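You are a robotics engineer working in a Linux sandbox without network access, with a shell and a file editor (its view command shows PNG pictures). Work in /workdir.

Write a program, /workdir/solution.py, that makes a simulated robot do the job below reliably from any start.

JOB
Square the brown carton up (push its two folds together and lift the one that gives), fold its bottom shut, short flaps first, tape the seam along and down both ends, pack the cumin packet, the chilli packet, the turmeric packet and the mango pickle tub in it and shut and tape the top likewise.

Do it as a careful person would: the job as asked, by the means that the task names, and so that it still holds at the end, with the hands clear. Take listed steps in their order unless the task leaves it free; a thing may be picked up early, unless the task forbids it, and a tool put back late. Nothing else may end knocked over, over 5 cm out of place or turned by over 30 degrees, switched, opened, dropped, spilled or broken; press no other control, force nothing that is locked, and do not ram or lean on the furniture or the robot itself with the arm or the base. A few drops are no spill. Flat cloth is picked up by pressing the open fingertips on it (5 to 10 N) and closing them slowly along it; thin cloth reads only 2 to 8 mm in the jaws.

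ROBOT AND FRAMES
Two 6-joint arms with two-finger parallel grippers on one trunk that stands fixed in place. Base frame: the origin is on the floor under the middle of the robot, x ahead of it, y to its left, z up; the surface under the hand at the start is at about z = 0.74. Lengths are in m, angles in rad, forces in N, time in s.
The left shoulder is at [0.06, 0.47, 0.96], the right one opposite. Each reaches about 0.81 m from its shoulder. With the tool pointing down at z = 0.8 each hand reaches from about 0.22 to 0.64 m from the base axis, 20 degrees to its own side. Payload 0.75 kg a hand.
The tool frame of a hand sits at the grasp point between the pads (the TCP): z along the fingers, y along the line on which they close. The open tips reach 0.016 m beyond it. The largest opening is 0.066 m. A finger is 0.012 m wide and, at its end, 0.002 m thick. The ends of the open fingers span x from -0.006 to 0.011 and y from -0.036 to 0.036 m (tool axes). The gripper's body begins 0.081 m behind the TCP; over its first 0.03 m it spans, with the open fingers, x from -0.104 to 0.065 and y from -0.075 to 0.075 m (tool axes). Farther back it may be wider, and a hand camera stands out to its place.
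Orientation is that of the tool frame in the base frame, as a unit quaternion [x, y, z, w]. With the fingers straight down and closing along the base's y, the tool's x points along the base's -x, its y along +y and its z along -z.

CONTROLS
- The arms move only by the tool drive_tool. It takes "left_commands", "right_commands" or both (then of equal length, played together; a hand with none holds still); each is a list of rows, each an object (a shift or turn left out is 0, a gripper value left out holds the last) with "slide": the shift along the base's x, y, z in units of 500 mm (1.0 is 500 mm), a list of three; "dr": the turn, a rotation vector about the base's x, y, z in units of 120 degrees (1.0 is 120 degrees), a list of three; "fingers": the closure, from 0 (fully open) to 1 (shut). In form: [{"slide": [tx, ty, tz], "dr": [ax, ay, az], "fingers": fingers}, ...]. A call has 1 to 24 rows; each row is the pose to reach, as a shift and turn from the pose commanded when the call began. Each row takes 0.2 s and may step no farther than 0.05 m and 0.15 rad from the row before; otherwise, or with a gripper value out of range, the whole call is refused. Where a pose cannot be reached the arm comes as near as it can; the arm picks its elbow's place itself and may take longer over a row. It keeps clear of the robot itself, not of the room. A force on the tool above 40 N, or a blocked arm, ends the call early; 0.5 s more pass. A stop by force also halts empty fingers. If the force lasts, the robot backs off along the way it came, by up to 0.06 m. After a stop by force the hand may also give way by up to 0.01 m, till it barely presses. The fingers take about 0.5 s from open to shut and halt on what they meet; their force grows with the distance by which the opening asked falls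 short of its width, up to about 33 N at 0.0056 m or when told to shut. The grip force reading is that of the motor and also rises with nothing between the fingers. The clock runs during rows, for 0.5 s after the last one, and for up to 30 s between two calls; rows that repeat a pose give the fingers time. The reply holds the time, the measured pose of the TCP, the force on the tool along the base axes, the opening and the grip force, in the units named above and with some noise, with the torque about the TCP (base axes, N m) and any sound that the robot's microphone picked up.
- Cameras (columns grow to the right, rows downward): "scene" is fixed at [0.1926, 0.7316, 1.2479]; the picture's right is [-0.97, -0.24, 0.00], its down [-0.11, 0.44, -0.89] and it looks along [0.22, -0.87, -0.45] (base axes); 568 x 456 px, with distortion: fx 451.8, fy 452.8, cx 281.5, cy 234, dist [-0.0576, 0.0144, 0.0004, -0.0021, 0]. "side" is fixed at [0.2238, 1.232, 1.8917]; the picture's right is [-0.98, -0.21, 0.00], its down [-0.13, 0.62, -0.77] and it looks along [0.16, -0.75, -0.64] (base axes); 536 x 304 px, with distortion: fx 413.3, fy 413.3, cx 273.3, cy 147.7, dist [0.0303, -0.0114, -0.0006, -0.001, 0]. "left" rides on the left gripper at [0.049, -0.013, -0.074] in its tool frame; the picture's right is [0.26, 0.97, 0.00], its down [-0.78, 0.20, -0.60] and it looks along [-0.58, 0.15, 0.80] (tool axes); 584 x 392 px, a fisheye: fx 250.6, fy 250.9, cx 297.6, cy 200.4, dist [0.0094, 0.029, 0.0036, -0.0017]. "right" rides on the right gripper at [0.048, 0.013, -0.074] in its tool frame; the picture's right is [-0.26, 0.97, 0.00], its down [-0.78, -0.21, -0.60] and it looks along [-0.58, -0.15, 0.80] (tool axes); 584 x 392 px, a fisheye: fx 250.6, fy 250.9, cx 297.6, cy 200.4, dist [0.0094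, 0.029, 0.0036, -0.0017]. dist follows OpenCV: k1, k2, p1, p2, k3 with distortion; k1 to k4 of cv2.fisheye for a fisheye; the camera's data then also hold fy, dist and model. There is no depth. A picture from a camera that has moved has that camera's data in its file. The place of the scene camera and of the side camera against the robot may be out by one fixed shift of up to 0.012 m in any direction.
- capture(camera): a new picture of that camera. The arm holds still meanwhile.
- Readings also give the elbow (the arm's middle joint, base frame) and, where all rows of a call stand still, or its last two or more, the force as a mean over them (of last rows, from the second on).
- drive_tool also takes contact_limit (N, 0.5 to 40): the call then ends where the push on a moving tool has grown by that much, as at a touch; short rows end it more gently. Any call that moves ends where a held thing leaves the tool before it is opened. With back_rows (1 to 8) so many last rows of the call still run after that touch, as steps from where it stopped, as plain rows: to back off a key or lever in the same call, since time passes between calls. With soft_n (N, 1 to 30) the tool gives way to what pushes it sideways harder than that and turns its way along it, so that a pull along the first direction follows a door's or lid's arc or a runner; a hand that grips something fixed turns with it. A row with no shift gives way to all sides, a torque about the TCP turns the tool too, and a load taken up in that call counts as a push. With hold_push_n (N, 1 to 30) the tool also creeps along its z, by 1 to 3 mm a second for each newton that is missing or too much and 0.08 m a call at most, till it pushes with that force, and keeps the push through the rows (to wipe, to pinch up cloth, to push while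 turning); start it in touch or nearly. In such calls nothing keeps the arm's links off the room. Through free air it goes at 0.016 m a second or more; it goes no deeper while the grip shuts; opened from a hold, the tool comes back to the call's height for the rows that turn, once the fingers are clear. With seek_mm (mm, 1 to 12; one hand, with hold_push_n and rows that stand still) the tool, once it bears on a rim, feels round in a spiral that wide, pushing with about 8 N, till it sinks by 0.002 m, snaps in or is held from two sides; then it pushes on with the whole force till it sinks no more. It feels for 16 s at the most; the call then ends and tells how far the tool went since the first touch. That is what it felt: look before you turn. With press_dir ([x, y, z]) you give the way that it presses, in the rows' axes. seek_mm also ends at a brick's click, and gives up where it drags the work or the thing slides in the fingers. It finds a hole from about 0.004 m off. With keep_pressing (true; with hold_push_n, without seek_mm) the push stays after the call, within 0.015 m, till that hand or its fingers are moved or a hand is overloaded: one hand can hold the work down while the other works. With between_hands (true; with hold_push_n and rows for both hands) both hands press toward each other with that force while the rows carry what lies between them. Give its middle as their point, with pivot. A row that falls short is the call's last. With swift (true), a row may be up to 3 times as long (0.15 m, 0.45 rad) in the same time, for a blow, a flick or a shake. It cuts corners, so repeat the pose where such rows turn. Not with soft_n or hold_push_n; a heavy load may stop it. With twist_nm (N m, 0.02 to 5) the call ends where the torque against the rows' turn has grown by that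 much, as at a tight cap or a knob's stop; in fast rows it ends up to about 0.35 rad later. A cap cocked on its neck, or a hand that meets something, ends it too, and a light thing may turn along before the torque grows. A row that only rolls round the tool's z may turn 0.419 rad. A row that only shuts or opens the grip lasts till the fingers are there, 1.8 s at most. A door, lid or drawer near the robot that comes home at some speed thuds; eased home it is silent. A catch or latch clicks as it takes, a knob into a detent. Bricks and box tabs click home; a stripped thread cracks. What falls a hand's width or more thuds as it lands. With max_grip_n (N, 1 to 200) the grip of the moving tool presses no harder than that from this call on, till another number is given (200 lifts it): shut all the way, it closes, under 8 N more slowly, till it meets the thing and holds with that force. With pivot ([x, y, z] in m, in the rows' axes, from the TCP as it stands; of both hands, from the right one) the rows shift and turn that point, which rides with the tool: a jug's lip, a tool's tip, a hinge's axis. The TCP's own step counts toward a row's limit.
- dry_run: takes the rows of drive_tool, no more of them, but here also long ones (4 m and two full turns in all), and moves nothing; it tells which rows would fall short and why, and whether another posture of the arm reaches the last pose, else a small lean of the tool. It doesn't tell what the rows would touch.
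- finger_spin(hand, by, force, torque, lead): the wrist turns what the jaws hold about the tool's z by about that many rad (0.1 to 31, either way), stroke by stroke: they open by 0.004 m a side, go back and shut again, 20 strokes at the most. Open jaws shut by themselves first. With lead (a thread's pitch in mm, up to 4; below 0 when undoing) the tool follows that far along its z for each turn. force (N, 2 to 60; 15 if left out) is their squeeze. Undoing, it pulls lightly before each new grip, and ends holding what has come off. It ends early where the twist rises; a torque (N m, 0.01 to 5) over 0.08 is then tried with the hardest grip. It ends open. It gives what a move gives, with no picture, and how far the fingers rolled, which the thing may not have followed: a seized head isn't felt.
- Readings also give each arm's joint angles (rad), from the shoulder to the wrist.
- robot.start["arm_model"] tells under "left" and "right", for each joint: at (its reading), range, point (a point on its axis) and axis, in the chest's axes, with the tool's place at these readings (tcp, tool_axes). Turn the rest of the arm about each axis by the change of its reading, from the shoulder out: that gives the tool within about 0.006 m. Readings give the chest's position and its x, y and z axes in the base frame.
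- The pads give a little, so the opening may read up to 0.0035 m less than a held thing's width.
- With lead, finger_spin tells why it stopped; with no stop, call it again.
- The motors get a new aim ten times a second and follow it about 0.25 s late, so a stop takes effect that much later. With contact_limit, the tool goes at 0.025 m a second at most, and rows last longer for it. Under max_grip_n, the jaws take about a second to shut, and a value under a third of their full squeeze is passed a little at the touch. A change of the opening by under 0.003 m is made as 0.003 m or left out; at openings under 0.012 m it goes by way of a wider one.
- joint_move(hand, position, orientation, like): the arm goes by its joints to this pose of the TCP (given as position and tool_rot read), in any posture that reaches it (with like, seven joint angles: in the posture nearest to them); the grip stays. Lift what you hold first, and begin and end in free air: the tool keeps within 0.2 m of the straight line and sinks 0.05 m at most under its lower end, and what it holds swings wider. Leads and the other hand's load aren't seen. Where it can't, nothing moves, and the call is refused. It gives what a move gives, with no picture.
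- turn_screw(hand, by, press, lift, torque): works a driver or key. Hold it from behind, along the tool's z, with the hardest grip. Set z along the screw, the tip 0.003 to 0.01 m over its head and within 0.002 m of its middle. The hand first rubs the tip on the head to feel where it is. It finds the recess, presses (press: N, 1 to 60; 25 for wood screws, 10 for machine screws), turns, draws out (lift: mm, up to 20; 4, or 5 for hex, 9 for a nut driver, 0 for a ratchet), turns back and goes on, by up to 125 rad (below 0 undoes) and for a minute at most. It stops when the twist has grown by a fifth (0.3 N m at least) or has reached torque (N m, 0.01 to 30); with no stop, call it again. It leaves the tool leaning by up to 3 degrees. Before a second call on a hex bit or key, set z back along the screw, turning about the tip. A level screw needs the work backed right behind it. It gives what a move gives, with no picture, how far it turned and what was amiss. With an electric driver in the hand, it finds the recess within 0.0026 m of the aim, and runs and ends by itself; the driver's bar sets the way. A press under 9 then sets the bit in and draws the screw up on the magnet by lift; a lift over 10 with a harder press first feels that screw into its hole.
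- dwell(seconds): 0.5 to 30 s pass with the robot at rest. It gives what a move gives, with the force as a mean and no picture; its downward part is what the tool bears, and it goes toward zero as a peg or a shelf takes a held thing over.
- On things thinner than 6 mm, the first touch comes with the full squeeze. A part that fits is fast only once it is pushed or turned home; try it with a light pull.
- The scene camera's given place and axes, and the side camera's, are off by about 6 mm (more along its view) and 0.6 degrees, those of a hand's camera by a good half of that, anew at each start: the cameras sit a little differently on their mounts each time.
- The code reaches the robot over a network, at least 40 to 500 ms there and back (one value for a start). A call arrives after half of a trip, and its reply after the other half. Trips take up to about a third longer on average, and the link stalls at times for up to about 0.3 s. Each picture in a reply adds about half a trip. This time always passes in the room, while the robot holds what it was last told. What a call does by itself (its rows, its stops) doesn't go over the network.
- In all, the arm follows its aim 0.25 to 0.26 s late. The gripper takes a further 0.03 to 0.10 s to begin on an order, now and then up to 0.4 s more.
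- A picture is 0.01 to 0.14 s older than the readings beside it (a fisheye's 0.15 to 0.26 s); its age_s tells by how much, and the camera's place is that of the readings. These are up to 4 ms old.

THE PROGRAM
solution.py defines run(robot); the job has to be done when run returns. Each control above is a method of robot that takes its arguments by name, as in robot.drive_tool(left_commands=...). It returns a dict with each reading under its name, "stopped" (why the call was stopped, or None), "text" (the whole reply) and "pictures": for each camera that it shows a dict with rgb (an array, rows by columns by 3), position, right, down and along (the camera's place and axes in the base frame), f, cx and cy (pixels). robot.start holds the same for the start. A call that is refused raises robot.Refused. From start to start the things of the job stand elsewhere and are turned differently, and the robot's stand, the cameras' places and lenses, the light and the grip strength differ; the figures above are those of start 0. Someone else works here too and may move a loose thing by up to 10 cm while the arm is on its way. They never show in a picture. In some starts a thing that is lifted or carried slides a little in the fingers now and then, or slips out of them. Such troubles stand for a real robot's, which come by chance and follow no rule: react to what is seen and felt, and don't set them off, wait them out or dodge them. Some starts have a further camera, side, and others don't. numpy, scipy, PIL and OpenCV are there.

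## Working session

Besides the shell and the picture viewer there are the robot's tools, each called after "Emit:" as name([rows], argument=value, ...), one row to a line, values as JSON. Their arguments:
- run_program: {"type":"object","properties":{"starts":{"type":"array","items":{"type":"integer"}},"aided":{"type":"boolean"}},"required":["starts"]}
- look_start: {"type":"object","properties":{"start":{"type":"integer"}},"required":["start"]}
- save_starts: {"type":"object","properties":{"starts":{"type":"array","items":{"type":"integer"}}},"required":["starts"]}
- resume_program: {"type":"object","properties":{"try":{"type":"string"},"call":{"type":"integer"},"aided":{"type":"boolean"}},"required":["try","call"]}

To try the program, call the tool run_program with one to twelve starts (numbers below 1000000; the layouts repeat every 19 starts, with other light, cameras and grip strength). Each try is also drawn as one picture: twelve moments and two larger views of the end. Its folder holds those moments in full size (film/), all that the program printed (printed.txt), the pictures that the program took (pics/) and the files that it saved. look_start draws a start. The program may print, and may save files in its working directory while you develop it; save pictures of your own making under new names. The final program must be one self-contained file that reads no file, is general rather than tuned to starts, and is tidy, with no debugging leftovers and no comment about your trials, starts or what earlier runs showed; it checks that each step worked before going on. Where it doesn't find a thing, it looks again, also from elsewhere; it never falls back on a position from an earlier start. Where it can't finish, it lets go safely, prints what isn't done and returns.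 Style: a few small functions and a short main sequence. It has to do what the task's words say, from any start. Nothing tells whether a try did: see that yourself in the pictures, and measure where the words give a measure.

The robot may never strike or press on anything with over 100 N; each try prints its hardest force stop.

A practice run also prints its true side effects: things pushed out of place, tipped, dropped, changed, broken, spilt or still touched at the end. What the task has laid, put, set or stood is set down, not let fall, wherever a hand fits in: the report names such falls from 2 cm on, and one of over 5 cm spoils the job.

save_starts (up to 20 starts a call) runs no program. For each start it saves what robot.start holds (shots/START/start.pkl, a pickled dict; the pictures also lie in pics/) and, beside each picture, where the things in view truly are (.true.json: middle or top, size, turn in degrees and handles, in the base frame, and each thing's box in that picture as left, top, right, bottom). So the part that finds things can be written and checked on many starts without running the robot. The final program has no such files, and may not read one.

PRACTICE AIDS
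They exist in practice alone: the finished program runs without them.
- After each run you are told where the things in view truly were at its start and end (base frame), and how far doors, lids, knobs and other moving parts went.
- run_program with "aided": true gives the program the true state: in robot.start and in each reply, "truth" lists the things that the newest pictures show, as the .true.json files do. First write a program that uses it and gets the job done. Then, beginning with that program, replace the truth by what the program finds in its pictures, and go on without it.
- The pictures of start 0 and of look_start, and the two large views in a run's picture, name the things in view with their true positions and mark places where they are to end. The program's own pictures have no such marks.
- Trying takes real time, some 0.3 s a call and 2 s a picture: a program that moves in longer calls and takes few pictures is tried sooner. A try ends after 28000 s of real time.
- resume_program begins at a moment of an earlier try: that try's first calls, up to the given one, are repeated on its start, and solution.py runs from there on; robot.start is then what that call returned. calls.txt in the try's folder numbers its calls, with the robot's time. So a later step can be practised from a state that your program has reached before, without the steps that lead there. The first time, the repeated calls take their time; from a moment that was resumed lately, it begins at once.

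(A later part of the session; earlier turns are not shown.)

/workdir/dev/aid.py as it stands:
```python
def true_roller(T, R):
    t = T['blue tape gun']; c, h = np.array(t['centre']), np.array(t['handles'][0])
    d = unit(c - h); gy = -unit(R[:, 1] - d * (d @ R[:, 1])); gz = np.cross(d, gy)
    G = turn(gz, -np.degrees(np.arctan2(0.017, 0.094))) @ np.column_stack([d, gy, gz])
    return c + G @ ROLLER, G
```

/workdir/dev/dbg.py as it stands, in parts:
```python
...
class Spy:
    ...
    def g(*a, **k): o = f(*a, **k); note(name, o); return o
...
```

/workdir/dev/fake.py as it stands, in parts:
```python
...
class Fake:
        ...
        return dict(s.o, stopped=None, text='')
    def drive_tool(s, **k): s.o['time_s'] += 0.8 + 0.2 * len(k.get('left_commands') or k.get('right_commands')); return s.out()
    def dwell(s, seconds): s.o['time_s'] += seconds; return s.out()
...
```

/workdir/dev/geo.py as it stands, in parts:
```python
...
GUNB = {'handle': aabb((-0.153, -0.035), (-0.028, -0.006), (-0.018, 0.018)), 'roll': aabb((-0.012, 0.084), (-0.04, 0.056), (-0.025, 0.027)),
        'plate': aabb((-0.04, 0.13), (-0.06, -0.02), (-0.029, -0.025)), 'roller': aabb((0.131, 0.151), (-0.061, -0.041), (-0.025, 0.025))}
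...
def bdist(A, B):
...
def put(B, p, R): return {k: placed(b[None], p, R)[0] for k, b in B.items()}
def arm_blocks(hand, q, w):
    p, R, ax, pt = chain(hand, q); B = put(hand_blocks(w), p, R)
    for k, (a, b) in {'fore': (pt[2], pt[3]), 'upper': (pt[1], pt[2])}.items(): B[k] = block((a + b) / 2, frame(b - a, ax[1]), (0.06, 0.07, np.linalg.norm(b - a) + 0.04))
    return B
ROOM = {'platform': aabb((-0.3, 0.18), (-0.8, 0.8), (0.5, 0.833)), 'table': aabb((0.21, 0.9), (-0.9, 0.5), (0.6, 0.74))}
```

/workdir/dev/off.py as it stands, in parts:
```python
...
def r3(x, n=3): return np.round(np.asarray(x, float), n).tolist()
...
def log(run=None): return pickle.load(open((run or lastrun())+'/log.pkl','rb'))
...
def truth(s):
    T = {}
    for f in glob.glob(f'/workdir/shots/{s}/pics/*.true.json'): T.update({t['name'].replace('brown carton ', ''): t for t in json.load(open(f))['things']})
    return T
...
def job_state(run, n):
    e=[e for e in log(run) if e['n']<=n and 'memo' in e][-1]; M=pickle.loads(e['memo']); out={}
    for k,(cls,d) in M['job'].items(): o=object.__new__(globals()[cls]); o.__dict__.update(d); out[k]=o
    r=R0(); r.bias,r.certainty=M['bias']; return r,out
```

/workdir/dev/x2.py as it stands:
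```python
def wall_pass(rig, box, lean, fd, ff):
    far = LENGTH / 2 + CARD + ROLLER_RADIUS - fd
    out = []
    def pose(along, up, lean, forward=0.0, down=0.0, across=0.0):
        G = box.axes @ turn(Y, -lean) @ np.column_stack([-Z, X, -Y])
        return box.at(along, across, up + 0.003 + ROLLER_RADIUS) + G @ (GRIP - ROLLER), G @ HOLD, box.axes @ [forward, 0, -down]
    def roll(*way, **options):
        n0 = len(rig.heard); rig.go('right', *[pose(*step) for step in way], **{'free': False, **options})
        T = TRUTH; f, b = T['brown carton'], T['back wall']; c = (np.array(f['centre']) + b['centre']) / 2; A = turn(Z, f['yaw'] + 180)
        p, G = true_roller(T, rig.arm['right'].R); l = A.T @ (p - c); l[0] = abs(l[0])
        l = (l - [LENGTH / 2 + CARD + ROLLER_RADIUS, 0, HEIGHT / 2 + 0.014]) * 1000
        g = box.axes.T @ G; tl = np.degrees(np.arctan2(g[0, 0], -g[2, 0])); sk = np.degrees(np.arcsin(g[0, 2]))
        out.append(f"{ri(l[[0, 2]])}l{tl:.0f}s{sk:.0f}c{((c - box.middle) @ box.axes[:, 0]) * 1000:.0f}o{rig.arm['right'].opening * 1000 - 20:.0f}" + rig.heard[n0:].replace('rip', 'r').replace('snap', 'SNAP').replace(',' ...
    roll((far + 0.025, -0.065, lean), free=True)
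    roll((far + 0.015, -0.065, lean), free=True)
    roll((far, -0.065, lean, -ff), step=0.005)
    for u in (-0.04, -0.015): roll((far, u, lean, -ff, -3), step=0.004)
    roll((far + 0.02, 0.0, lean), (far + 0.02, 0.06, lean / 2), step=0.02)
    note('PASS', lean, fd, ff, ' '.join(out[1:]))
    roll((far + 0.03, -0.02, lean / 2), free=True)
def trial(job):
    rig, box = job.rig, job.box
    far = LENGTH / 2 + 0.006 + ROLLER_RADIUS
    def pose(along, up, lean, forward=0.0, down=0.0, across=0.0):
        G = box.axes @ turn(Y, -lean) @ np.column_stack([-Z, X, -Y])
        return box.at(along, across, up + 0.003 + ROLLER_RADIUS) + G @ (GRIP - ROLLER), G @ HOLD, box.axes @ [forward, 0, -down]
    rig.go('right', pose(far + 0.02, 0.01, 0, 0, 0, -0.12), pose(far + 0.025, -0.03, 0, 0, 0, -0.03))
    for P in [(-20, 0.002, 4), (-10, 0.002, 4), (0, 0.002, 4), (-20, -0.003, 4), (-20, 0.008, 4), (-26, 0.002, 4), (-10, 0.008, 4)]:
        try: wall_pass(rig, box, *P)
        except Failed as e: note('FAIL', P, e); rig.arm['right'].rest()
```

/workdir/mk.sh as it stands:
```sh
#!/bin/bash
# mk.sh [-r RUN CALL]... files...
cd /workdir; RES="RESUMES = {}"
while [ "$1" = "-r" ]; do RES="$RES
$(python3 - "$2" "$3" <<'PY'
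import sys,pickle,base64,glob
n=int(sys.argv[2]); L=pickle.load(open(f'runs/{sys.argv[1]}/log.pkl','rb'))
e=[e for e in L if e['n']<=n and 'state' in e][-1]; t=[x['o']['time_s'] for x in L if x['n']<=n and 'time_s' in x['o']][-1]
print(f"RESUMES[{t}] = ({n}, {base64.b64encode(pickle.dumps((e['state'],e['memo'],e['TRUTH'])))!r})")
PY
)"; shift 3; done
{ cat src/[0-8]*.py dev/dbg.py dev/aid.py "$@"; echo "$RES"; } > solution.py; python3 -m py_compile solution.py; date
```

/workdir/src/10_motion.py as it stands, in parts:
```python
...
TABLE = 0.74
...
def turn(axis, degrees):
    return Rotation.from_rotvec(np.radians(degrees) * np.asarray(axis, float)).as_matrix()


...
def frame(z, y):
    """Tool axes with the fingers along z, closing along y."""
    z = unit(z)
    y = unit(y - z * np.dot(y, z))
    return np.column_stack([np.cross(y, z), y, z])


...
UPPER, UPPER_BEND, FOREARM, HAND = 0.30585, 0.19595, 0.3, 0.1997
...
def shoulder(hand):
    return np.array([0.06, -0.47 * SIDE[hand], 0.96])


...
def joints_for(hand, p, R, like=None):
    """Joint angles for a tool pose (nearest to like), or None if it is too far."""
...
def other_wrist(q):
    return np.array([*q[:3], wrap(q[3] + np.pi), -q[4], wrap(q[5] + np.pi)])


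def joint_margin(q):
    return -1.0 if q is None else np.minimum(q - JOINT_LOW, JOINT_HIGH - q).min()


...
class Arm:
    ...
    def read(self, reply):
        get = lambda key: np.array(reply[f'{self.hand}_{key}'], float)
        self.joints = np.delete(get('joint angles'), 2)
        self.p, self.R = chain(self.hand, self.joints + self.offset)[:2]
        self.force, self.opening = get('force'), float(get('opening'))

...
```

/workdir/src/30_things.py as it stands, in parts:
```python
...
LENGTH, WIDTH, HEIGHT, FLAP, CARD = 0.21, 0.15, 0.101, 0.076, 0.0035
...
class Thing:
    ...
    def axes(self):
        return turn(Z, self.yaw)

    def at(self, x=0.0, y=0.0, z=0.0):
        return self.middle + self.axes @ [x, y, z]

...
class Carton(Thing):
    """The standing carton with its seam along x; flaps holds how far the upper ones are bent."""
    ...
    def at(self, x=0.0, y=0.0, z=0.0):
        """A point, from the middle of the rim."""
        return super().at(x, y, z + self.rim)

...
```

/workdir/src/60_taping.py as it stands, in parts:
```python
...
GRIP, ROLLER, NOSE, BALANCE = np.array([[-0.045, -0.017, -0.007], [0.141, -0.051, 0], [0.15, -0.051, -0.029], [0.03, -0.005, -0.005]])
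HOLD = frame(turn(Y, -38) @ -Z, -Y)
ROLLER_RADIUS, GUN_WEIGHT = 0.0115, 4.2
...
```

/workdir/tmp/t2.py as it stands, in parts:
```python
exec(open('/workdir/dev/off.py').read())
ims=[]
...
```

Emit:
resume_program(try="054_start7", call=149, aided=true)

```text
start 7: the program ran to its end; ended at 296 s after 12 calls; force stops 0; side effects: parcel back bottom is still touched; parcel front bottom is still touched; parcel gun is still touched; picture: runs/057_start7/film.png
truly, at the start (base frame, m): brown carton middle [0.385, 0.17, 0.742], turned -90.0 degrees; cumin packet middle [0.66, 0.272, 0.758], turned 174.0 degrees; brown carton inside top [0.34, 0.17, 0.818], turned -90.0 degrees; chilli packet middle [0.571, 0.189, 0.758], turned -115.0 degrees; turmeric packet middle [0.636, 0.065, 0.758], turned 107.0 degrees; mango pickle tub middle [0.633, -0.111, 0.774], turned 52.0 degrees; mister bottle middle [0.34, -0.688, 0.81], turned -90.0 degrees; mister pump middle [0.36, -0.835, 0.817], turned -90.0 degrees; mister board middle [0.325, -0.75, 0.786], turned -90.0 degrees; brown carton left wall middle [0.385, 0.2, 0.748], turned to 2.0 degrees (shut 90.0, open 0.0); brown carton left top flap middle [0.47, 0.2, 0.748], turned to 0.0 degrees (shut 90.0, open 0.0); brown carton left bottom flap middle [0.3, 0.2, 0.748], turned to 0.0 degrees (shut 90.0, open 0.0); orange tray middle [0.535, -0.75, 0.757], turned -90.0 degrees; brown carton front top flap middle [0.474, 0.17, 0.742], turned to 0.0 degrees (shut 90.0, open 0.0); brown carton front bottom flap middle [0.296, 0.17, 0.742], turned to 0.0 degrees (shut 90.0, open 0.0); duster middle [0.483, -0.434, 0.76], its own corners [[0.441, -0.471, 0.744], [0.397, -0.413, 0.756], [0.572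, -0.41, 0.744], [0.546, -0.47, 0.745]], 24% lying open
truly, at the end (base frame, m): brown carton middle [0.345, 0.131, 0.866], turned 166.0 degrees; cumin packet middle [0.66, 0.272, 0.758], turned 174.0 degrees; brown carton inside top [0.326, 0.056, 0.911], turned 166.0 degrees; chilli packet middle [0.571, 0.189, 0.758], turned -115.0 degrees; turmeric packet middle [0.636, 0.065, 0.758], turned 107.0 degrees; mango pickle tub middle [0.633, -0.111, 0.774], turned 52.0 degrees; brown carton right bottom flap middle [0.256, 0.072, 0.913], turned to 90.0 degrees (shut 90.0, open 0.0); blue tape gun middle [0.477, 0.026, 1.036], turned -160.0 degrees; brown carton right wall middle [0.22, 0.083, 0.866], turned to 87.4 degrees (shut 90.0, open 0.0); brown carton back bottom flap middle [0.311, 0.02, 0.917], turned to 90.3 degrees (shut 90.0, open 0.0); brown carton front bottom flap middle [0.336, 0.094, 0.917], turned to 90.3 degrees (shut 90.0, open 0.0); brown carton back wall middle [0.301, -0.017, 0.866], turned to 92.6 degrees (shut 90.0, open 0.0); brown carton left bottom flap middle [0.39, 0.042, 0.913], turned to 90.0 degrees (shut 90.0, open 0.0); brown carton right top flap middle [0.22, 0.083, 0.781], turned to 0.0 degrees (shut 90.0, open 0.0); brown carton front top flap middle [0.345, 0.131, 0.778], turned to 0.0 degrees (shut 90.0, open 0.0); brown carton left wall middle [0.427, 0.031, 0.866], turned to 87.4 degrees (shut 90.0, open 0.0)
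truly, parts that move: brown carton left wall turns from 90 (shut) to 0 (open) degrees: 2 at the start, 2 to 87.4 on the way, 87.4 at the end; brown carton left top flap turns from 90 (shut) to 0 (open) degrees: 0 at the start, 0 to 0 on the way, 0 at the end; brown carton left bottom flap turns from 90 (shut) to 0 (open) degrees: 0 at the start, 0 to 90 on the way, 90 at the end; brown carton front top flap turns from 90 (shut) to 0 (open) degrees: 0 at the start, -0.1 to 0 on the way, 0 at the end; brown carton front bottom flap turns from 90 (shut) to 0 (open) degrees: 0 at the start, 0 to 90.3 on the way, 90.3 at the end; brown carton right bottom flap turns from 90 (shut) to 0 (open) degrees: 90 at the start, 90 to 90 on the way, 90 at the end; brown carton right wall turns from 90 (shut) to 0 (open) degrees: 87.4 at the start, 87.4 to 87.4 on the way, 87.4 at the end; brown carton back bottom flap turns from 90 (shut) to 0 (open) degrees: 90.3 at the start, 90.3 to 90.3 on the way, 90.3 at the end
```

```bash
cd /workdir; grep -h -E "PASS|FAIL|EXC" runs/057*/note.txt
```

```text
#150 FAIL (-20, 0.002, 4) the right hand cannot reach [5.470e-01 1.000e-03 1.043e+00]
#155 FAIL (-10, 0.002, 4) the right hand cannot reach [0.529 0.014 1.108]
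#156 FAIL (0, 0.002, 4) something was in the way of the right hand
#156 FAIL (-20, -0.003, 4) the right hand cannot reach [0.55  0.01  1.047]
#156 FAIL (-20, 0.008, 4) the right hand cannot reach [0.557 0.006 1.029]
#156 FAIL (-26, 0.002, 4) the right hand cannot reach [0.563 0.006 1.034]
#161 FAIL (-10, 0.008, 4) the right hand cannot reach [0.523 0.016 1.108]
```

```bash
cd /workdir && cat dev/geo.py | head -60; python3 - <<'EOF'
exec(open('dev/off.py').read())
for s,n in ((4,150),(7,149),(18,170)):
    r,J=job_state(f'runs/054_start{s}',n); box=J['box']; print(s, r3(box.middle), round(box.yaw), r3(J['home'].middle), round(J['home'].yaw))
    for lean in (0,-10,-20,-26):
        o=[]
        for al,up in ((0.145,-0.065),(0.12,-0.015),(0.14,0.0)):
            G = box.axes @ turn(Y, -lean) @ np.column_stack([-Z, X, -Y])
            p,R=box.at(al,0,up+0.0145)+G@(GRIP-ROLLER),G@HOLD
            o.append(np.linalg.norm(p-HAND*R[:,2]-shoulder('right')))
        print(lean,r3(o))
for s in range(19):
    T=truth(s); g=T.get('blue tape gun'); print(s, g and (g['centre'][:2], g['yaw']), end='; ')
EOF
```

```text
def aabb(x, y, z): return block([np.mean(x), np.mean(y), np.mean(z)], np.eye(3), [abs(np.diff(v)[0]) for v in (x, y, z)])
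def hand_blocks(w):
    B = {'body': aabb((-0.032, 0.032), (-0.075, 0.075), (-0.081, -0.11)), 'motor': aabb((-0.035, 0.035), (-0.03, 0.03), (-0.11, -0.22)),
         'd405': aabb((-0.104, -0.06), (-0.021, 0.021), (-0.096, -0.135)), 'bracket': aabb((-0.065, -0.03), (-0.012, 0.012), (-0.115, -0.135)),
         'fish': aabb((0.04, 0.065), (-0.025, 0.025), (-0.07, -0.1))}
    for s in (-1, 1):
        for k, (z0, z1) in enumerate(((0.016, 0.004), (0.004, -0.012), (-0.012, -0.035), (-0.035, -0.081))):
            d = 0.016 - (z0 + z1) / 2
            B[f'f{k}{"+-"[s < 0]}'] = aabb((-0.006 - d * 0.25, 0.011 + d * 0.15), (s * w / 2, s * (w / 2 + 0.002 + min(d * 0.5, 0.04))), (z0, z1))
    return B
GUNB = {'handle': aabb((-0.153, -0.035), (-0.028, -0.006), (-0.018, 0.018)), 'roll': aabb((-0.012, 0.084), (-0.04, 0.056), (-0.025, 0.027)),
        'plate': aabb((-0.04, 0.13), (-0.06, -0.02), (-0.029, -0.025)), 'roller': aabb((0.131, 0.151), (-0.061, -0.041), (-0.025, 0.025))}
_S = np.array([p + (1,) for p in product(np.linspace(-1, 1, 5), repeat=3) if max(map(abs, p)) == 1])
def bdist(A, B):
    best = (9, '', '')
    for P, Q in ((A, B), (B, A)):
        pts = np.array([_S @ b.T for b in P.values()])
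        for kb, b in Q.items():
            h = np.linalg.norm(b[:, :3], axis=0); d = np.abs((pts - b[:, 3]) @ (b[:, :3] / h)) - h
            d = (np.linalg.norm(np.maximum(d, 0), axis=-1) + np.minimum(d.max(-1), 0)).min(1); i = d.argmin()
            if d[i] < best[0]: best = (d[i], list(P)[i], kb) if P is A else (d[i], kb, list(P)[i])
    return best
def put(B, p, R): return {k: placed(b[None], p, R)[0] for k, b in B.items()}
def arm_blocks(hand, q, w):
    p, R, ax, pt = chain(hand, q); B = put(hand_blocks(w), p, R)
    for k, (a, b) in {'fore': (pt[2], pt[3]), 'upper': (pt[1], pt[2])}.items(): B[k] = block((a + b) / 2, frame(b - a, ax[1]), (0.06, 0.07, np.linalg.norm(b - a) + 0.04))
    return B
ROOM = {'platform': aabb((-0.3, 0.18), (-0.8, 0.8), (0.5, 0.833)), 'table': aabb((0.21, 0.9), (-0.9, 0.5), (0.6, 0.74))}
4 [0.326, 0.006, 0.74] -15 [0.466, -0.265, 0.74] -3
0 [0.534, 0.543, 0.561]
-10 [0.563, 0.568, 0.587]
-20 [0.59, 0.591, 0.61]
-26 [0.606, 0.604, 0.624]
7 [0.331, 0.061, 0.74] -15 [0.422, -0.168, 0.74] 2
0 [0.569, 0.577, 0.594]
-10 [0.595, 0.6, 0.618]
-20 [0.62, 0.621, 0.64]
-26 [0.635, 0.633, 0.652]
18 [0.328, 0.001, 0.74] -14 [0.419, -0.316, 0.74] -1
0 [0.538, 0.545, 0.564]
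-10 [0.567, 0.572, 0.591]
-20 [0.596, 0.596, 0.616]
-26 [0.612, 0.61, 0.629]
0 ([0.434, -0.271], 0.0); 1 ([0.419, -0.267], 0.0); 2 ([0.419, -0.217], 0.0); 3 ([0.421, -0.26], 4.0); 4 ([0.453, -0.262], -3.0); 5 ([0.415, -0.273], 1.0); 6 ([0.464, -0.166], 3.0); 7 None; 8 None; 9 ([0.413, -0.257], -1.0); 10 ([0.414, -0.259], -2.0); 11 ([0.419, -0.267], 0.0); 12 ([0.423, -0.269], -2.0); 13 None; 14 None; 15 ([0.419, -0.267], 0.0); 16 ([0.43, -0.256], -7.0); 17 None; 18 ([0.419, -0.317], 0.0); 
```

```bash
cd /workdir && python3 - <<'EOF'
s=open('dev/x2.py').read()
s=s.replace("roll((far + 0.025, -0.065, lean), free=True)\n    roll((far + 0.015, -0.065, lean), free=True)","roll((far + 0.016, -0.065, lean), free=True)\n    roll((far + 0.014, -0.065, lean), free=True)")
s=s.replace("roll((far + 0.02, 0.0, lean), (far + 0.02, 0.06, lean / 2), step=0.02)","roll((far + 0.015, -0.015, lean), (far + 0.02, 0.0, 5), (far + 0.02, 0.05, 10), step=0.02)")
s=s.replace("roll((far + 0.03, -0.02, lean / 2), free=True)","roll((far + 0.025, -0.03, 0), free=True)")
s=s.replace("[(-20, 0.002, 4), (-10, 0.002, 4), (0, 0.002, 4), (-20, -0.003, 4), (-20, 0.008, 4), (-26, 0.002, 4), (-10, 0.008, 4)]","[(-15, 0.0, 4), (0, 0.0, 4), (-15, 0.005, 4), (0, 0.005, 4), (-8, 0.005, 4), (-15, 0.01, 4), (0, 0.01, 4), (8, 0.01, 4)]")
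open('dev/x2.py','w').write(s)
EOF
./mk.sh -r 054_start7 149 -r 054_start4 150 dev/x2.py
```

```text
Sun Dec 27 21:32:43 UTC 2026
```

Emit:
resume_program(try="054_start4", call=150, aided=true)

```text
start 4: the program ran to its end; ended at 384 s after 57 calls; force stops 0; side effects: parcel back bottom is still touched; parcel front bottom is still touched; parcel gun is still touched; parcel gun does not stay where it was left; picture: runs/058_start4/film.png
truly, at the start (base frame, m): brown carton middle [0.324, 0.039, 0.742], turned -80.0 degrees; cumin packet middle [0.566, 0.149, 0.758], turned -139.0 degrees; brown carton inside top [0.28, 0.032, 0.818], turned -80.0 degrees; chilli packet middle [0.566, 0.027, 0.758], turned -84.0 degrees; turmeric packet middle [0.535, -0.048, 0.758], turned -87.0 degrees; mango pickle tub middle [0.61, -0.126, 0.774], turned 177.0 degrees; brown carton back wall middle [0.349, -0.108, 0.751], turned to 178.0 degrees (shut 90.0, open 0.0); brown carton back bottom flap middle [0.261, -0.123, 0.751], turned to 0.0 degrees (shut 90.0, open 0.0); brown carton back top flap middle [0.437, -0.093, 0.751], turned to 0.0 degrees (shut 90.0, open 0.0); brown carton front bottom flap middle [0.236, 0.024, 0.742], turned to 0.0 degrees (shut 90.0, open 0.0); brown carton left wall middle [0.319, 0.069, 0.748], turned to 2.0 degrees (shut 90.0, open 0.0); brown carton left bottom flap middle [0.235, 0.055, 0.748], turned to 0.0 degrees (shut 90.0, open 0.0); brown carton front top flap middle [0.411, 0.054, 0.742], turned to 0.0 degrees (shut 90.0, open 0.0); blue tape gun middle [0.453, -0.262, 0.769], turned -3.0 degrees; brown carton left top flap middle [0.402, 0.083, 0.748], turned to 0.0 degrees (shut 90.0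, open 0.0)
truly, at the end (base frame, m): brown carton middle [0.333, 0.08, 0.866], turned 165.0 degrees; cumin packet middle [0.566, 0.149, 0.758], turned -139.0 degrees; brown carton inside top [0.313, 0.006, 0.911], turned 165.0 degrees; chilli packet middle [0.566, 0.027, 0.758], turned -84.0 degrees; turmeric packet middle [0.535, -0.048, 0.758], turned -87.0 degrees; mango pickle tub middle [0.61, -0.126, 0.774], turned 177.0 degrees; brown carton right bottom flap middle [0.245, 0.023, 0.913], turned to 90.0 degrees (shut 90.0, open 0.0); brown carton right wall middle [0.208, 0.033, 0.866], turned to 88.9 degrees (shut 90.0, open 0.0); blue tape gun middle [0.498, -0.042, 1.043], turned 57.0 degrees; brown carton back bottom flap middle [0.3, -0.031, 0.917], turned to 90.3 degrees (shut 90.0, open 0.0); brown carton front bottom flap middle [0.323, 0.043, 0.917], turned to 90.3 degrees (shut 90.0, open 0.0); brown carton back wall middle [0.291, -0.068, 0.866], turned to 91.1 degrees (shut 90.0, open 0.0); brown carton left bottom flap middle [0.378, -0.011, 0.913], turned to 90.0 degrees (shut 90.0, open 0.0); brown carton right top flap middle [0.208, 0.033, 0.781], turned to 0.0 degrees (shut 90.0, open 0.0); brown carton front top flap middle [0.333, 0.08, 0.778], turned to -0.4 degrees (shut 90.0, open 0.0); brown carton left wall middle [0.415, -0.022, 0.866], turned to 88.9 degrees (shut 90.0, open 0.0)
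truly, parts that move: brown carton back wall turns from 90 (shut) to 0 (open) degrees: 178 at the start, 90.9 to 178 on the way, 91.1 at the end; brown carton back bottom flap turns from 90 (shut) to 0 (open) degrees: 0 at the start, 0 to 90.3 on the way, 90.3 at the end; brown carton back top flap turns from 90 (shut) to 0 (open) degrees: 0 at the start, 0 to 0 on the way, 0 at the end; brown carton front bottom flap turns from 90 (shut) to 0 (open) degrees: 0 at the start, 0 to 90.3 on the way, 90.3 at the end; brown carton left wall turns from 90 (shut) to 0 (open) degrees: 2 at the start, 2 to 89.1 on the way, 88.9 at the end; brown carton left bottom flap turns from 90 (shut) to 0 (open) degrees: 0 at the start, 0 to 90 on the way, 90 at the end; brown carton front top flap turns from 90 (shut) to 0 (open) degrees: 0 at the start, -0.5 to 0 on the way, -0.4 at the end; brown carton left top flap turns from 90 (shut) to 0 (open) degrees: 0 at the start, 0 to 0 on the way, 0 at the end
```

```bash
cd /workdir; grep -h -E "PASS|FAIL|EXC" runs/058*/note.txt
```

```text
#157 PASS -15 0.0 4 [14,-68]l-16s-1c-13o2 [0,-63]l-14s0c-13o2 [0,-34]l-14s0c-13o2 [-9,-2]l-14s1c-13o2r [20,54]l11s0c-13o2
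#164 PASS 0 0.0 4 [18,-63]l1s-0c-13o2 [2,-64]l1s0c-13o2 [0,-33]l1s1c-13o2 [-6,-5]l1s1c-13o2 [22,54]l10s-0c-13o2
#171 PASS -15 0.005 4 [12,-64]l-14s-0c-13o2 [2,-71]l-13s-0c-13o2 [0,-41]l-12s-0c-13o2 [0,-14]l-12s-0c-13o2r [15,50]l10s0c-13o2
#178 PASS 0 0.005 4 [9,-69]l0s0c-13o2 [2,-65]l2s-0c-13o2 [1,-35]l2s0c-13o2 [-3,-8]l2s0c-13o2 [18,52]l11s0c-13o2
#185 PASS -8 0.005 4 [10,-65]l-8s-0c-13o2 [1,-70]l-6s-0c-13o2 [1,-41]l-6s-1c-13o2 [0,-18]l-6s-0c-13o2 [16,47]l10s0c-13o2
#192 PASS -15 0.01 4 [3,-73]l-15s-0c-13o2 [0,-65]l-12s-1c-13o2 [1,-41]l-11s-1c-13o2r [-2,-9]l-11s-1c-13o2r [11,54]l11s0c-13o2
#199 PASS 0 0.01 4 [8,-69]l1s0c-13o2 [0,-70]l2s-0c-13o2 [1,-39]l3s0c-13o2r [0,-16]l3s0c-13o2r [12,47]l11s0c-13o2
#206 PASS 8 0.01 4 [6,-66]l9s1c-13o2 [0,-66]l10s-0c-13o2 [2,-36]l11s0c-13o2 [-6,-4]l11s1c-13o2 [14,50]l11s-0c-13o2
```

```bash
cd /workdir && cat > tmp/t.py <<'EOF'
exec(open('dev/off.py').read()); exec(open('dev/geo.py').read())
far,near=0.12,-0.12
def ev(x,y,yaw,upright,pitch=38,L=-18):
    H=frame(turn(Y,-pitch)@-Z,-Y); box=Carton(np.array([x,y,TABLE]),yaw,upright); o=[]; cl=9; bm=9; jm=9
    for al,up,lean in ((far+.02,-.07,L),(far,-.01,L),(far-.02,0.005,L+4),(0,0,5),(near,0,54),(near,-.065,60),(near-.03,-.06,40)):
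        G = box.axes @ turn(Y, -lean) @ np.column_stack([-Z, X, -Y])
        p,R=box.at(al,0,up+0.0145)+G@(GRIP-ROLLER),G@H
        o.append(np.linalg.norm(p-HAND*R[:,2]-shoulder('right')))
        q=joints_for('right',p,R,np.array([0,0,0,0,1.0,0]))
        if q is None: jm=-1; continue
        if q[4]<0: q=other_wrist(q)
        jm=min(jm,joint_margin(q)); bm=min(bm,q[4])
        B=arm_blocks('right',q,0.022); B.pop('upper'); B.update(put(GUNB,p-G@GRIP,G))
        d=bdist(B,ROOM); 
        if d[0]<cl: cl=d[0]; w=d[1:]
    return f"{x} {y} {yaw} far {max(o[:3]):.3f} near {max(o[4:]):.3f} cl {cl*1000:.0f} {w} jm {jm:.2f} bend {bm:.2f}"
for pitch in (38,30):
  print('pitch',pitch)
  for up,xs in ((False,(0.32,)),(True,(0.36,0.39))):
    for x in xs:
      for y in (-0.03,0.0,0.04):
        for yaw in (-28,-35): print(int(up),ev(x,y,yaw,up,pitch))
EOF
python3 tmp/t.py
```

```text
pitch 38
0 0.32 -0.03 -28 far 0.512 near 0.519 cl 23 ('roller', 'platform') jm 0.59 bend 0.60
0 0.32 -0.03 -35 far 0.482 near 0.559 cl 23 ('roller', 'platform') jm 0.43 bend 0.62
0 0.32 0.0 -28 far 0.524 near 0.546 cl 23 ('roller', 'platform') jm 0.49 bend 0.62
0 0.32 0.0 -35 far 0.493 near 0.587 cl 23 ('roller', 'platform') jm 0.28 bend 0.65
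0 0.32 0.04 -28 far 0.542 near 0.583 cl 23 ('roller', 'platform') jm 0.32 bend 0.67
0 0.32 0.04 -35 far 0.511 near 0.625 cl 23 ('roller', 'platform') jm -1.00 bend 0.70
1 0.36 -0.03 -28 far 0.516 near 0.491 cl 8 ('plate', 'platform') jm 0.50 bend 0.39
1 0.36 -0.03 -35 far 0.483 near 0.537 cl 16 ('roll', 'platform') jm 0.35 bend 0.38
1 0.36 0.0 -28 far 0.528 near 0.521 cl 8 ('plate', 'platform') jm 0.41 bend 0.41
1 0.36 0.0 -35 far 0.495 near 0.567 cl 16 ('roll', 'platform') jm 0.23 bend 0.42
1 0.36 0.04 -28 far 0.546 near 0.560 cl 8 ('plate', 'platform') jm 0.26 bend 0.46
1 0.36 0.04 -35 far 0.513 near 0.606 cl 24 ('roll', 'platform') jm -1.00 bend 0.48
1 0.39 -0.03 -28 far 0.542 near 0.486 cl 22 ('plate', 'platform') jm 0.51 bend 0.43
1 0.39 -0.03 -35 far 0.509 near 0.533 cl 29 ('body', 'platform') jm 0.37 bend 0.40
1 0.39 0.0 -28 far 0.554 near 0.516 cl 22 ('plate', 'platform') jm 0.42 bend 0.45
1 0.39 0.0 -35 far 0.520 near 0.563 cl 29 ('body', 'platform') jm 0.25 bend 0.43
1 0.39 0.04 -28 far 0.571 near 0.556 cl 22 ('plate', 'platform') jm 0.28 bend 0.49
1 0.39 0.04 -35 far 0.537 near 0.603 cl 29 ('body', 'platform') jm -0.02 bend 0.50
pitch 30
0 0.32 -0.03 -28 far 0.487 near 0.491 cl 23 ('roller', 'platform') jm 0.65 bend 0.38
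0 0.32 -0.03 -35 far 0.456 near 0.532 cl 23 ('roller', 'platform') jm 0.51 bend 0.40
0 0.32 0.0 -28 far 0.499 near 0.519 cl 23 ('roller', 'platform') jm 0.56 bend 0.39
0 0.32 0.0 -35 far 0.468 near 0.560 cl 23 ('roller', 'platform') jm 0.40 bend 0.43
0 0.32 0.04 -28 far 0.517 near 0.556 cl 23 ('roller', 'platform') jm 0.42 bend 0.43
0 0.32 0.04 -35 far 0.486 near 0.598 cl 23 ('roller', 'platform') jm 0.18 bend 0.48
1 0.36 -0.03 -28 far 0.494 near 0.466 cl 8 ('plate', 'platform') jm 0.54 bend 0.20
1 0.36 -0.03 -35 far 0.460 near 0.512 cl 16 ('roll', 'platform') jm 0.41 bend 0.16
1 0.36 0.0 -28 far 0.505 near 0.496 cl 8 ('plate', 'platform') jm 0.46 bend 0.20
1 0.36 0.0 -35 far 0.471 near 0.541 cl 16 ('roll', 'platform') jm 0.31 bend 0.20
1 0.36 0.04 -28 far 0.523 near 0.535 cl 8 ('plate', 'platform') jm 0.34 bend 0.23
1 0.36 0.04 -35 far 0.489 near 0.581 cl 16 ('roll', 'platform') jm 0.14 bend 0.26
1 0.39 -0.03 -28 far 0.520 near 0.462 cl 22 ('plate', 'platform') jm 0.55 bend 0.25
1 0.39 -0.03 -35 far 0.486 near 0.508 cl 23 ('body', 'platform') jm 0.43 bend 0.17
1 0.39 0.0 -28 far 0.531 near 0.491 cl 22 ('plate', 'platform') jm 0.47 bend 0.24
1 0.39 0.0 -35 far 0.497 near 0.538 cl 23 ('body', 'platform') jm 0.33 bend 0.20
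1 0.39 0.04 -28 far 0.548 near 0.531 cl 22 ('plate', 'platform') jm 0.35 bend 0.27
1 0.39 0.04 -35 far 0.514 near 0.578 cl 23 ('body', 'platform') jm 0.16 bend 0.26
```

```bash
cd /workdir && cat > dev/tp.py <<'EOF'
# tp.py RUN... : the taping passes: commanded / measured / true roller (along, up), true lean, opening, sounds
exec(open('/workdir/dev/off.py').read()); exec(open('/workdir/dev/aid.py').read())
for run in sorted(sum([glob.glob(f'/workdir/runs/{a}*') for a in sys.argv[1:] if a[0] == '0'], [])):
    print(run.split('/')[-1]); out = []; pend = ''
    for e in log(run):
        pend += e['o'].get('text', '').partition('heard:')[2].split('\n')[0].replace('rip', 'r').replace('snap', 'SNAP').replace(',', '').replace(' ', '')
        if 'state' not in e: continue
        snd, pend = pend, ''
        if 'right_commands' not in e['kw']: continue
        a = e['state']['right']
        if a['weight'] < 3:
            if out: print(' '.join(out)); out = []
            continue
        box = object.__new__(Carton); box.__dict__.update(pickle.loads(e['memo'])['job']['box'][1]); E = LENGTH / 2 + CARD + ROLLER_RADIUS
        def loc(p):
            l = box.axes.T @ (p - box.at(z=0.003 + ROLLER_RADIUS)); return np.array([abs(l[0]) - E, l[2], l[1]]) * 1000
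        c, m = loc(a['aim'][0] + a['aim'][1] @ a['tip']), loc(a['p'] + a['R'] @ a['tip'])
        if abs(c[2]) > 35 or c[1] > 30 and not snd: continue
        s = f"#{e['n']}({c[0]:.0f},{c[1]:.0f})m({m[0]:.0f},{m[1]:.0f})"; T = e['TRUTH']
        if 'blue tape gun' in T and T['blue tape gun']['n'] >= e['n'] - 0 and 'back wall' in T:
            f, b = T['brown carton'], T['back wall']; cc = (np.array(f['centre']) + b['centre']) / 2
            p, G = true_roller(T, a['R']); l = turn(Z, f['yaw']).T @ (p - cc); g = box.axes.T @ G
            s += f"t({(abs(l[0]) - E) * 1000:.0f},{(l[2] - HEIGHT / 2 - 0.014) * 1000:.0f},{l[1] * 1000:.0f})l{np.degrees(np.arctan2(g[0, 0], -g[2, 0])):.0f}c{((cc - box.middle) @ box.axes[:, 0]) * 1000:.0f}"
        out.append(s + f"o{a['opening'] * 1000 - 20:.0f}" + snd)
    if out: print(' '.join(out))
EOF
python3 dev/tp.py 054_start7 054_start6 054_start3 | cut -c1-620
```

```text
054_start3
#155(28,-30)m(26,-28)t(25,-25,31)l-0c-1o2 #156(18,-60)m(16,-60)t(18,-57,-1)l-0c-1o2 #157(3,-60)m(-2,-65)t(1,-62,0)l0c-1o2 #158(3,-15)m(-5,-14)t(-1,-12,-4)l0c-1o2r #159(1,8)m(-7,13)t(-4,14,-6)l0c-1o2 #160(-15,6)m(-25,1)t(-21,4,-5)l-0c-1o2 #161(-73,-2)m(-64,-2)t(-63,1,-0)l4c-1o2SNAPrr #166(-27,-0)m(-31,-3)t(-29,-0,-4)l53c-1o2rrrr #167(4,-18)m(3,-21)t(4,-17,-5)l54c-1o2 #168(-2,-60)m(-14,-62)t(1,-71,1)l55c-0o3rr #169(28,-55)m(26,-55)t(42,-60,1)l36c-0o3SNAP
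#199(27,-30)m(22,-28)t(21,-26,23)l-1c1o2 #200(17,-60)m(19,-57)t(19,-57,-6)l0c1o2 #201(2,-60)m(-0,-68)t(1,-67,-6)l0c1o2 #202(2,-15)m(-2,-12)t(-1,-11,-13)l1c1o2r #203(0,8)m(-7,11)t(-8,12,-15)l0c1o2 #204(-16,6)m(-26,0)t(-26,1,-13)l-1c1o2 #205(-73,-2)m(-64,-1)t(-64,1,-8)l4c1o2rr #210(-27,-0)m(-31,-4)t(-29,-0,-8)l54c1o2rrrr #211(4,-18)m(3,-24)t(8,-22,-7)l54c1o2 #212(-2,-60)m(-13,-65)t(0,-72,-0)l56c2o3rr #213(28,-55)m(25,-59)t(42,-62,-4)l37c3o3SNAP
#243(27,-30)m(26,-28)t(27,-30,24)l1c1o2 #244(17,-60)m(17,-59)t(17,-62,-3)l0c1o2 #245(2,-60)m(0,-65)t(1,-68,-7)l-0c1o2 #246(2,-15)m(-2,-16)t(2,-18,-12)l1c1o2 #247(0,8)m(-7,16)t(-7,14,-16)l0c1o2 #248(-16,6)m(-25,4)t(-24,1,-12)l-0c1o2r #249(-73,-2)m(-63,3)t(-64,1,-10)l3c1o2r #254(-27,-0)m(-31,-2)t(-33,1,-7)l54c1o2rrrr #255(4,-18)m(3,-21)t(5,-21,-7)l54c1o2 #256(-2,-60)m(-14,-63)t(2,-75,-2)l54c2o3rr #257(28,-55)m(26,-57)t(44,-64,-3)l35c2o3SNAP
054_start6
#158(27,-30)m(23,-24)t(25,-24,31)l-1c-6o2 #159(17,-60)m(21,-58)t(23,-59,-1)l-0c-6o2 #160(2,-60)m(-4,-70)t(0,-69,-1)l-0c-6o2 #161(2,-15)m(-13,-6)t(-7,-6,-10)l1c-6o2rr #162(0,8)m(-12,13)t(-6,13,-6)l-0c-6o2 #163(-16,6)m(-27,0)t(-22,1,-6)l-0c-6o2 #164(-73,-2)m(-66,-1)t(-65,1,-1)l2c-6o2r #169(-27,-0)m(-30,-5)t(-31,-0,4)l52c-6o2rrrrr #170(4,-18)m(6,-23)t(8,-20,4)l52c-6o2 #171(-2,-60)m(-13,-66)t(0,-74,4)l54c-6o3rr #172(28,-55)m(30,-58)t(43,-60,-2)l35c-5o3SNAP
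#202(27,-30)m(21,-25)t(23,-30,31)l-1c-5o2 #203(17,-60)m(18,-60)t(19,-64,0)l-1c-5o2 #204(2,-60)m(-2,-67)t(2,-71,-2)l0c-5o2 #205(2,-15)m(-8,-2)t(-5,-8,-8)l0c-5o2 #206(0,8)m(-10,16)t(-6,11,-6)l-0c-5o2 #207(-16,6)m(-23,6)t(-21,0,-3)l-1c-4o2 #208(-73,-2)m(-62,4)t(-60,0,2)l3c-4o2rr #213(-27,-0)m(-32,-3)t(-37,-0,6)l53c-4o2rrrrr #214(4,-18)m(4,-19)t(3,-20,3)l52c-4o2 #215(-2,-60)m(-16,-62)t(5,-82,23)l50c-4o4rr #216(28,-55)m(26,-54)t(42,-63,8)l33c-4o3SNAP
#246(27,-30)m(21,-26)t(22,-31,31)l-1c-5o2 #247(17,-60)m(22,-57)t(22,-61,1)l-0c-5o2 #248(2,-60)m(-2,-71)t(1,-76,0)l-0c-5o2 #249(2,-15)m(-5,-10)t(1,-16,-5)l1c-5o2 #250(0,8)m(-11,13)t(-8,7,-8)l-0c-5o2 #251(-16,6)m(-11,1)t(-7,-5,-2)l0c-5o2 #252(-73,-2)m(-28,-33)t(1,-40,15)l13c-5o4r #257(-27,-0)m(-28,-12)t(-94,1,-9)l57c-48o3SNAPrr #258(4,-18)m(0,-12)t(-67,1,-24)l60c-48o3r #259(-2,-60)m(-47,-24)t(-114,1,-9)l74c-48o4r #260(28,-55)m(7,-23)t(-78,1,-24)l55c-48o6r #261(38,50)m(38,38)t(-15,32,-19)l31c-48o2r
054_start7
#150(27,-30)m(22,-26)t(24,-28,22)l-0c-6o2 #151(17,-60)m(18,-60)t(20,-62,-10)l-0c-6o2 #152(2,-60)m(-4,-66)t(2,-70,-12)l1c-6o2 #153(2,-15)m(-9,-6)t(-1,-9,-20)l1c-6o2 #154(0,8)m(-8,14)t(-5,12,-18)l0c-6o2 #155(-16,6)m(-23,4)t(-19,1,-15)l-0c-7o2 #156(-73,-2)m(-62,2)t(-60,0,-9)l3c-7o2rr #161(-27,-0)m(-30,-8)t(-43,0,-4)l56c-6o3rrrr #162(4,-18)m(5,-20)t(-0,-21,-3)l54c-6o2 #163(-2,-60)m(-20,-63)t(4,-87,13)l49c-6o5SNAPr #164(28,-55)m(27,-58)t(31,-66,-19)l36c-6o3 #165(38,50)m(37,43)t(43,35,-21)l28c-6o3SNAP
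#195(27,-30)m(23,-25)t(25,-22,20)l-0c-6o2 #196(17,-60)m(19,-61)t(21,-59,-10)l0c-6o2 #197(2,-60)m(-4,-65)t(0,-63,-10)l-0c-6o2 #198(2,-15)m(-18,-2)t(-13,1,-21)l0c-6o2 #199(0,8)m(-10,18)t(-7,21,-18)l0c-6o2 #200(-16,6)m(-26,3)t(-22,4,-17)l-0c-6o2 #201(-73,-2)m(-63,-2)t(-61,-0,-14)l3c-6o2rr #206(-27,-0)m(-28,-6)t(-31,-1,-12)l53c-6o2rrrr #207(4,-18)m(6,-20)t(6,-18,-13)l53c-6o2 #208(-2,-60)m(-17,-61)t(3,-79,-6)l51c-6o4rr #209(28,-55)m(27,-57)t(38,-63,-22)l35c-6o3SNAP
#240(27,-30)m(24,-27)t(24,-35,34)l-0c-6o2 #241(17,-60)m(18,-60)t(20,-67,5)l-0c-6o2 #242(2,-60)m(-4,-66)t(0,-75,0)l0c-6o2 #243(2,-15)m(-6,-8)t(2,-16,0)l2c-6o2 #244(0,8)m(-9,16)t(-5,9,-1)l1c-6o2 #245(-16,6)m(-9,3)t(-3,-6,4)l2c-6o2 #246(-73,-2)m(-32,-31)t(-1,-41,20)l13c-6o4r #251(-27,-0)m(-29,-7)t(-112,1,-12)l59c-56o3rr #252(4,-18)m(-4,-5)t(-82,-1,-25)l60c-56o3 #253(-2,-60)m(-48,-23)t(-108,1,-11)l75c-56o4r #254(28,-55)m(5,-21)t(-98,1,-23)l58c-56o7r #255(38,50)m(36,46)t(-28,32,-26)l32c-56o2r
```

```bash
cd /workdir && python3 dev/tp.py 055 | sed 's/ #/\n#/g' | sed -n '3,8p;19,26p' | tr '\n' ' '; echo; python3 dev/tp.py 056 | sed 's/ #/\n#/g' | grep -E "\)l-?[0-9]c" | grep -E "^#[0-9]+\(-?[0-9]," | tr '\n' ' '; echo; python3 dev/tp.py 058 | sed 's/ #/\n#/g' | grep -E "^#[0-9]+\((-?[0-9]|-10),-(40|15)" | tr '\n' ' '
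```

```text
#151(18,-65)m(19,-66)t(22,-68,-10)l-0c-6o2 #152(-2,-65)m(-19,-71)t(2,-76,-17)l5c-6o3 #153(-2,-50)m(-21,-49)t(3,-57,-18)l6c-6o3 #154(-2,-35)m(-21,-34)t(2,-41,-19)l6c-6o3 #155(-2,-15)m(-23,-8)t(1,-16,-21)l6c-6o3 #156(0,6)m(-9,11)t(-4,6,-15)l0c-7o2 #178(-2,-65)m(-34,-75)t(3,-88,-27)l9c-6o4 #179(-2,-50)m(-37,-55)t(2,-68,-24)l9c-6o4 #180(-2,-35)m(-38,-35)t(3,-47,-25)l10c-6o4r #181(-2,-15)m(-37,-11)t(2,-24,-23)l9c-6o4r #182(1,6)m(-12,10)t(-7,-2,-17)l0c-6o2 #183(-16,4)m(-9,4)t(-3,-9,-15)l2c-6o2 #184(-77,-2)m(-31,-31)t(2,-46,4)l14c-6o4r #189(-29,-1)m(-34,-9)t(-115,1,-3)l59c-55o3SNAPr 
#153(-1,-65)m(-10,-69)t(2,-69,-11)l4c-13o2 #154(-1,-50)m(-13,-53)t(2,-52,-12)l4c-13o2r #155(-1,-35)m(-12,-37)t(1,-38,-13)l4c-13o2r #156(-1,-15)m(-12,-18)t(1,-18,-15)l4c-13o2r #157(1,6)m(-8,9)t(-6,9,-15)l-0c-13o2 #179(-2,-65)m(-24,-70)t(1,-76,-16)l7c-13o4 #180(-2,-50)m(-25,-51)t(0,-57,-19)l7c-13o4 #181(-2,-35)m(-26,-35)t(2,-41,-21)l8c-13o4 #182(-2,-15)m(-26,-17)t(2,-22,-20)l8c-13o4 #183(1,6)m(-9,9)t(-8,5,-15)l0c-13o2 #205(-7,-65)m(-17,-74)t(3,-81,3)l6c-14o3 #206(-7,-50)m(-20,-52)t(0,-60,0)l6c-14o3r #207(-7,-35)m(-20,-37)t(-1,-45,-2)l5c-14o3r #208(-7,-15)m(-20,-19)t(0,-26,0)l6c-14o3r #209(1,6)m(-8,10)t(-7,3,-5)l-0c-14o2 
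#155(-0,-40)m(-3,-35)t(0,-34,-10)l-14c-13o2 #156(-0,-15)m(-14,-2)t(-9,-2,-14)l-14c-13o2r #162(0,-40)m(-2,-35)t(0,-33,-9)l1c-13o2 #163(0,-15)m(-10,-6)t(-6,-5,-14)l1c-13o2 #169(-5,-40)m(-6,-40)t(0,-41,-8)l-12c-13o2 #170(-5,-15)m(-7,-13)t(0,-14,-10)l-12c-13o2r #176(-5,-40)m(-5,-36)t(1,-35,-12)l2c-13o2 #177(-5,-15)m(-9,-9)t(-3,-8,-17)l2c-13o2 #183(-5,-40)m(-6,-40)t(1,-41,-12)l-6c-13o2 #184(-5,-15)m(-6,-18)t(-0,-18,-12)l-6c-13o2 #190(-10,-40)m(-9,-37)t(1,-41,-13)l-11c-13o2r #191(-10,-15)m(-12,-4)t(-2,-9,-14)l-11c-13o2r #197(-10,-40)m(-7,-38)t(1,-39,-15)l3c-13o2r #198(-10,-15)m(-8,-14)t(0,-16,-14)l3c-13o2r #204(-10,-40)m(-7,-35)t(2,-36,-16)l11c-13o2 #205(-10,-15)m(-14,-3)t(-6,-4,-19)l11c-13o2 
```

```bash
cd /workdir && sed -i 's/m({m\[0\]:.0f},{m\[1\]:.0f})"/m({m[0]:.0f},{m[1]:.0f},{m[2]:.0f})"/' dev/tp.py && python3 dev/tp.py 054 053 | python3 -c "
import sys,re
for l in sys.stdin:
    if l[0]=='0': print(l.strip()); continue
    print('  ',' '.join(f'{a}/{b}' for a,b in re.findall(r'm\([-0-9]+,[-0-9]+,([-0-9]+)\)t\([-0-9]+,[-0-9]+,([-0-9]+)\)',l)[1:11]))
"; grep -h "carton ok" runs/054*/note.txt | cut -c1-120 | awk 'NR%3==0' | head -30
```

```text
053_start1
053_start18
053_start3
   0/4 4/-0 6/-2 6/-2 3/1 -18/15
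053_start4
053_start6
   2/0 1/-0 3/-6 4/-4 3/-4 -1/1 -1/2 -2/4 -5/19 -2/-1
   -2/-2 2/-5 7/-12 6/-9 3/-7 -0/-3 0/-1 -0/1 -1/21 -1/-4
053_start7
   2/-11 2/-13 7/-17 4/-15 2/-14 -1/-10 -2/-9 -3/-11 -4/-4 -3/-17
   3/-13 0/-17 2/-21 3/-22 2/-21 -3/-18 -5/-13 -3/-13 -5/3 -4/-19
   2/-11 2/-12 8/-18 5/-17 5/-15 -3/-9 -2/-9 -1/-12 -1/-12 -2/-9
054_start1
   -0/-4 -0/-6 5/-13 6/-13 2/-12 -1/-7 -3/-4 -2/-4 -3/0 -2/-5
   -1/-5 2/-9 6/-14 6/-14 3/-11 -1/-7 -1/-6 -1/-2 -2/-1 -1/-9
   2/-9 -0/-11 4/-17 5/-15 3/-16 -1/-11 -3/-1 -2/2 -3/2 -2/-5
054_start18
   -1/-7 3/-10 5/-13 6/-14 5/-14 4/-9 0/-4 1/-9 -0/-6 1/-7
   1/-7 2/-12 4/-15 5/-14 3/-12 -20/7 -2/-13 3/-24 7/-14 14/-26
   -4/-0 8/-13 13/-21
054_start3
   1/-1 2/0 5/-4 6/-6 3/-5 -0/-0 -1/-4 -1/-5 -1/1 -2/1
   1/-6 1/-6 5/-13 6/-15 4/-13 -0/-8 -1/-8 -1/-7 -2/-0 -2/-4
   0/-3 1/-7 4/-12 6/-16 4/-12 2/-10 -2/-7 -2/-7 -3/-2 -2/-3
054_start4
   2/-7 1/-6 4/-9 5/-13 3/-9 -2/-4 -3/2 -2/-2 -3/0 -2/-5
   -1/-11 1/-17 8/-24 6/-22 4/-20 -0/-17 -0/-15 1/-20 -0/-10 -0/-14
   -0/-8 0/-13 6/-19 4/-14 4/-15 -2/-8 -2/-6 -2/-5 -3/-1 -2/-4
054_start6
   2/-1 1/-1 10/-10 5/-6 4/-6 2/-1 -1/4 -1/4 -1/4 -1/-2
   -0/0 2/-2 7/-8 7/-6 5/-3 -0/2 -2/6 0/3 -3/23 -2/8
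   -0/1 1/0 6/-5 8/-8 1/-2 -19/15 -2/-9 5/-24 6/-9 14/-24
054_start7
   1/-10 2/-12 7/-20 6/-18 4/-15 1/-9 -2/-4 -1/-3 -3/13 -2/-19
   1/-10 0/-10 9/-21 4/-18 3/-17 -2/-14 -4/-12 -2/-13 -4/-6 -3/-22
   0/5 3/0 3/0 4/-1 -1/4 -17/20 -4/-12 1/-25 3/-11 9/-23
#80 carton ok [0.92, 0.96] [325,89,-1] vs expected [-6,5,0] err [1,-1,-1]  88 
#117 carton ok [0.94, 0.95] [328,89,89] vs expected [1,3,0] err [4,-2,0] [42,88,0,88]  bb=43 lb=85
#179 carton ok [0.96, 0.91] [327,9,-15] vs expected [-3,3,1] err [2,-1,-1] [90,90,90,90]  
#3 carton ok [0.57, 0.93] [366,17,-4] vs expected [16,-83,-4] err [-19,-3,-4]  2 
#92 carton ok [0.7, 0.96] [325,51,90] vs expected [-10,13,0] err [8,0,1] [0,0,0,0]  
#134 carton ok [0.93, 0.93] [317,44,87] vs expected [-4,-11,-2] err [5,0,1] [42,88,0,88]  bb=48 rb=86
#196 carton ok [0.89, 0.97] [328,4,-13] vs expected [0,4,1] err [4,1,1] [90,90,90,90]  
#45 carton ok [0.94, 0.98] [333,101,-2] vs expected [-2,6,-2] err [0,2,0]  2 
#101 carton ok [0.71, 0.98] [318,113,89] vs expected [-4,4,-1] err [2,2,-2] [0,76,0,76]  lb=78 rb=79
#139 carton ok [0.91, 0.88] [321,14,-15] vs expected [6,6,0] err [1,2,-1] [52,88,52,88]  bb=53 fb=52
#268 carton ok [0.96, 0.93] [321,25,-14] vs expected [1,4,1] err [0,4,-1] [90,90,90,90]  
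#77 carton ok [0.92, 0.98] [337,99,0] vs expected [-3,7,-1] err [12,0,0]  88 
#114 carton ok [0.96, 0.95] [322,100,89] vs expected [2,1,0] err [13,0,0] [42,88,0,88]  bb=43 lb=86
#176 carton ok [0.97, 0.91] [327,9,-15] vs expected [1,3,0] err [14,0,0] [90,90,90,90]  
#3 carton ok [0.87, 0.99] [390,173,3] vs expected [40,73,3] err [8,5,-1]  1 
#88 carton ok [0.71, 0.97] [321,190,89] vs expected [-14,5,-1] err [6,-2,0] [0,0,0,0]  
#121 carton ok [0.95, 0.94] [318,190,87] vs expected [-2,1,0] err [5,-4,-1] [42,88,0,88]  bb=43 lb=86 rb=86
#183 carton ok [0.97, 0.88] [324,64,-14] vs expected [0,4,1] err [4,-3,0] [90,90,90,90]  
#3 carton ok [0.88, 0.98] [391,172,-1] vs expected [41,72,-1] err [6,2,-1]  2 
#88 carton ok [0.71, 0.95] [327,202,89] vs expected [-8,15,-1] err [12,3,-2] [0,0,0,0]  
#124 carton ok [0.94, 0.86] [326,53,-15] vs expected [6,1,0] err [7,3,-1] [42,88,0,88]  bb=41 lb=84
#221 carton ok [0.95, 0.89] [331,70,-14] vs expected [0,3,1] err [7,4,-1] [90,90,90,90]  
```

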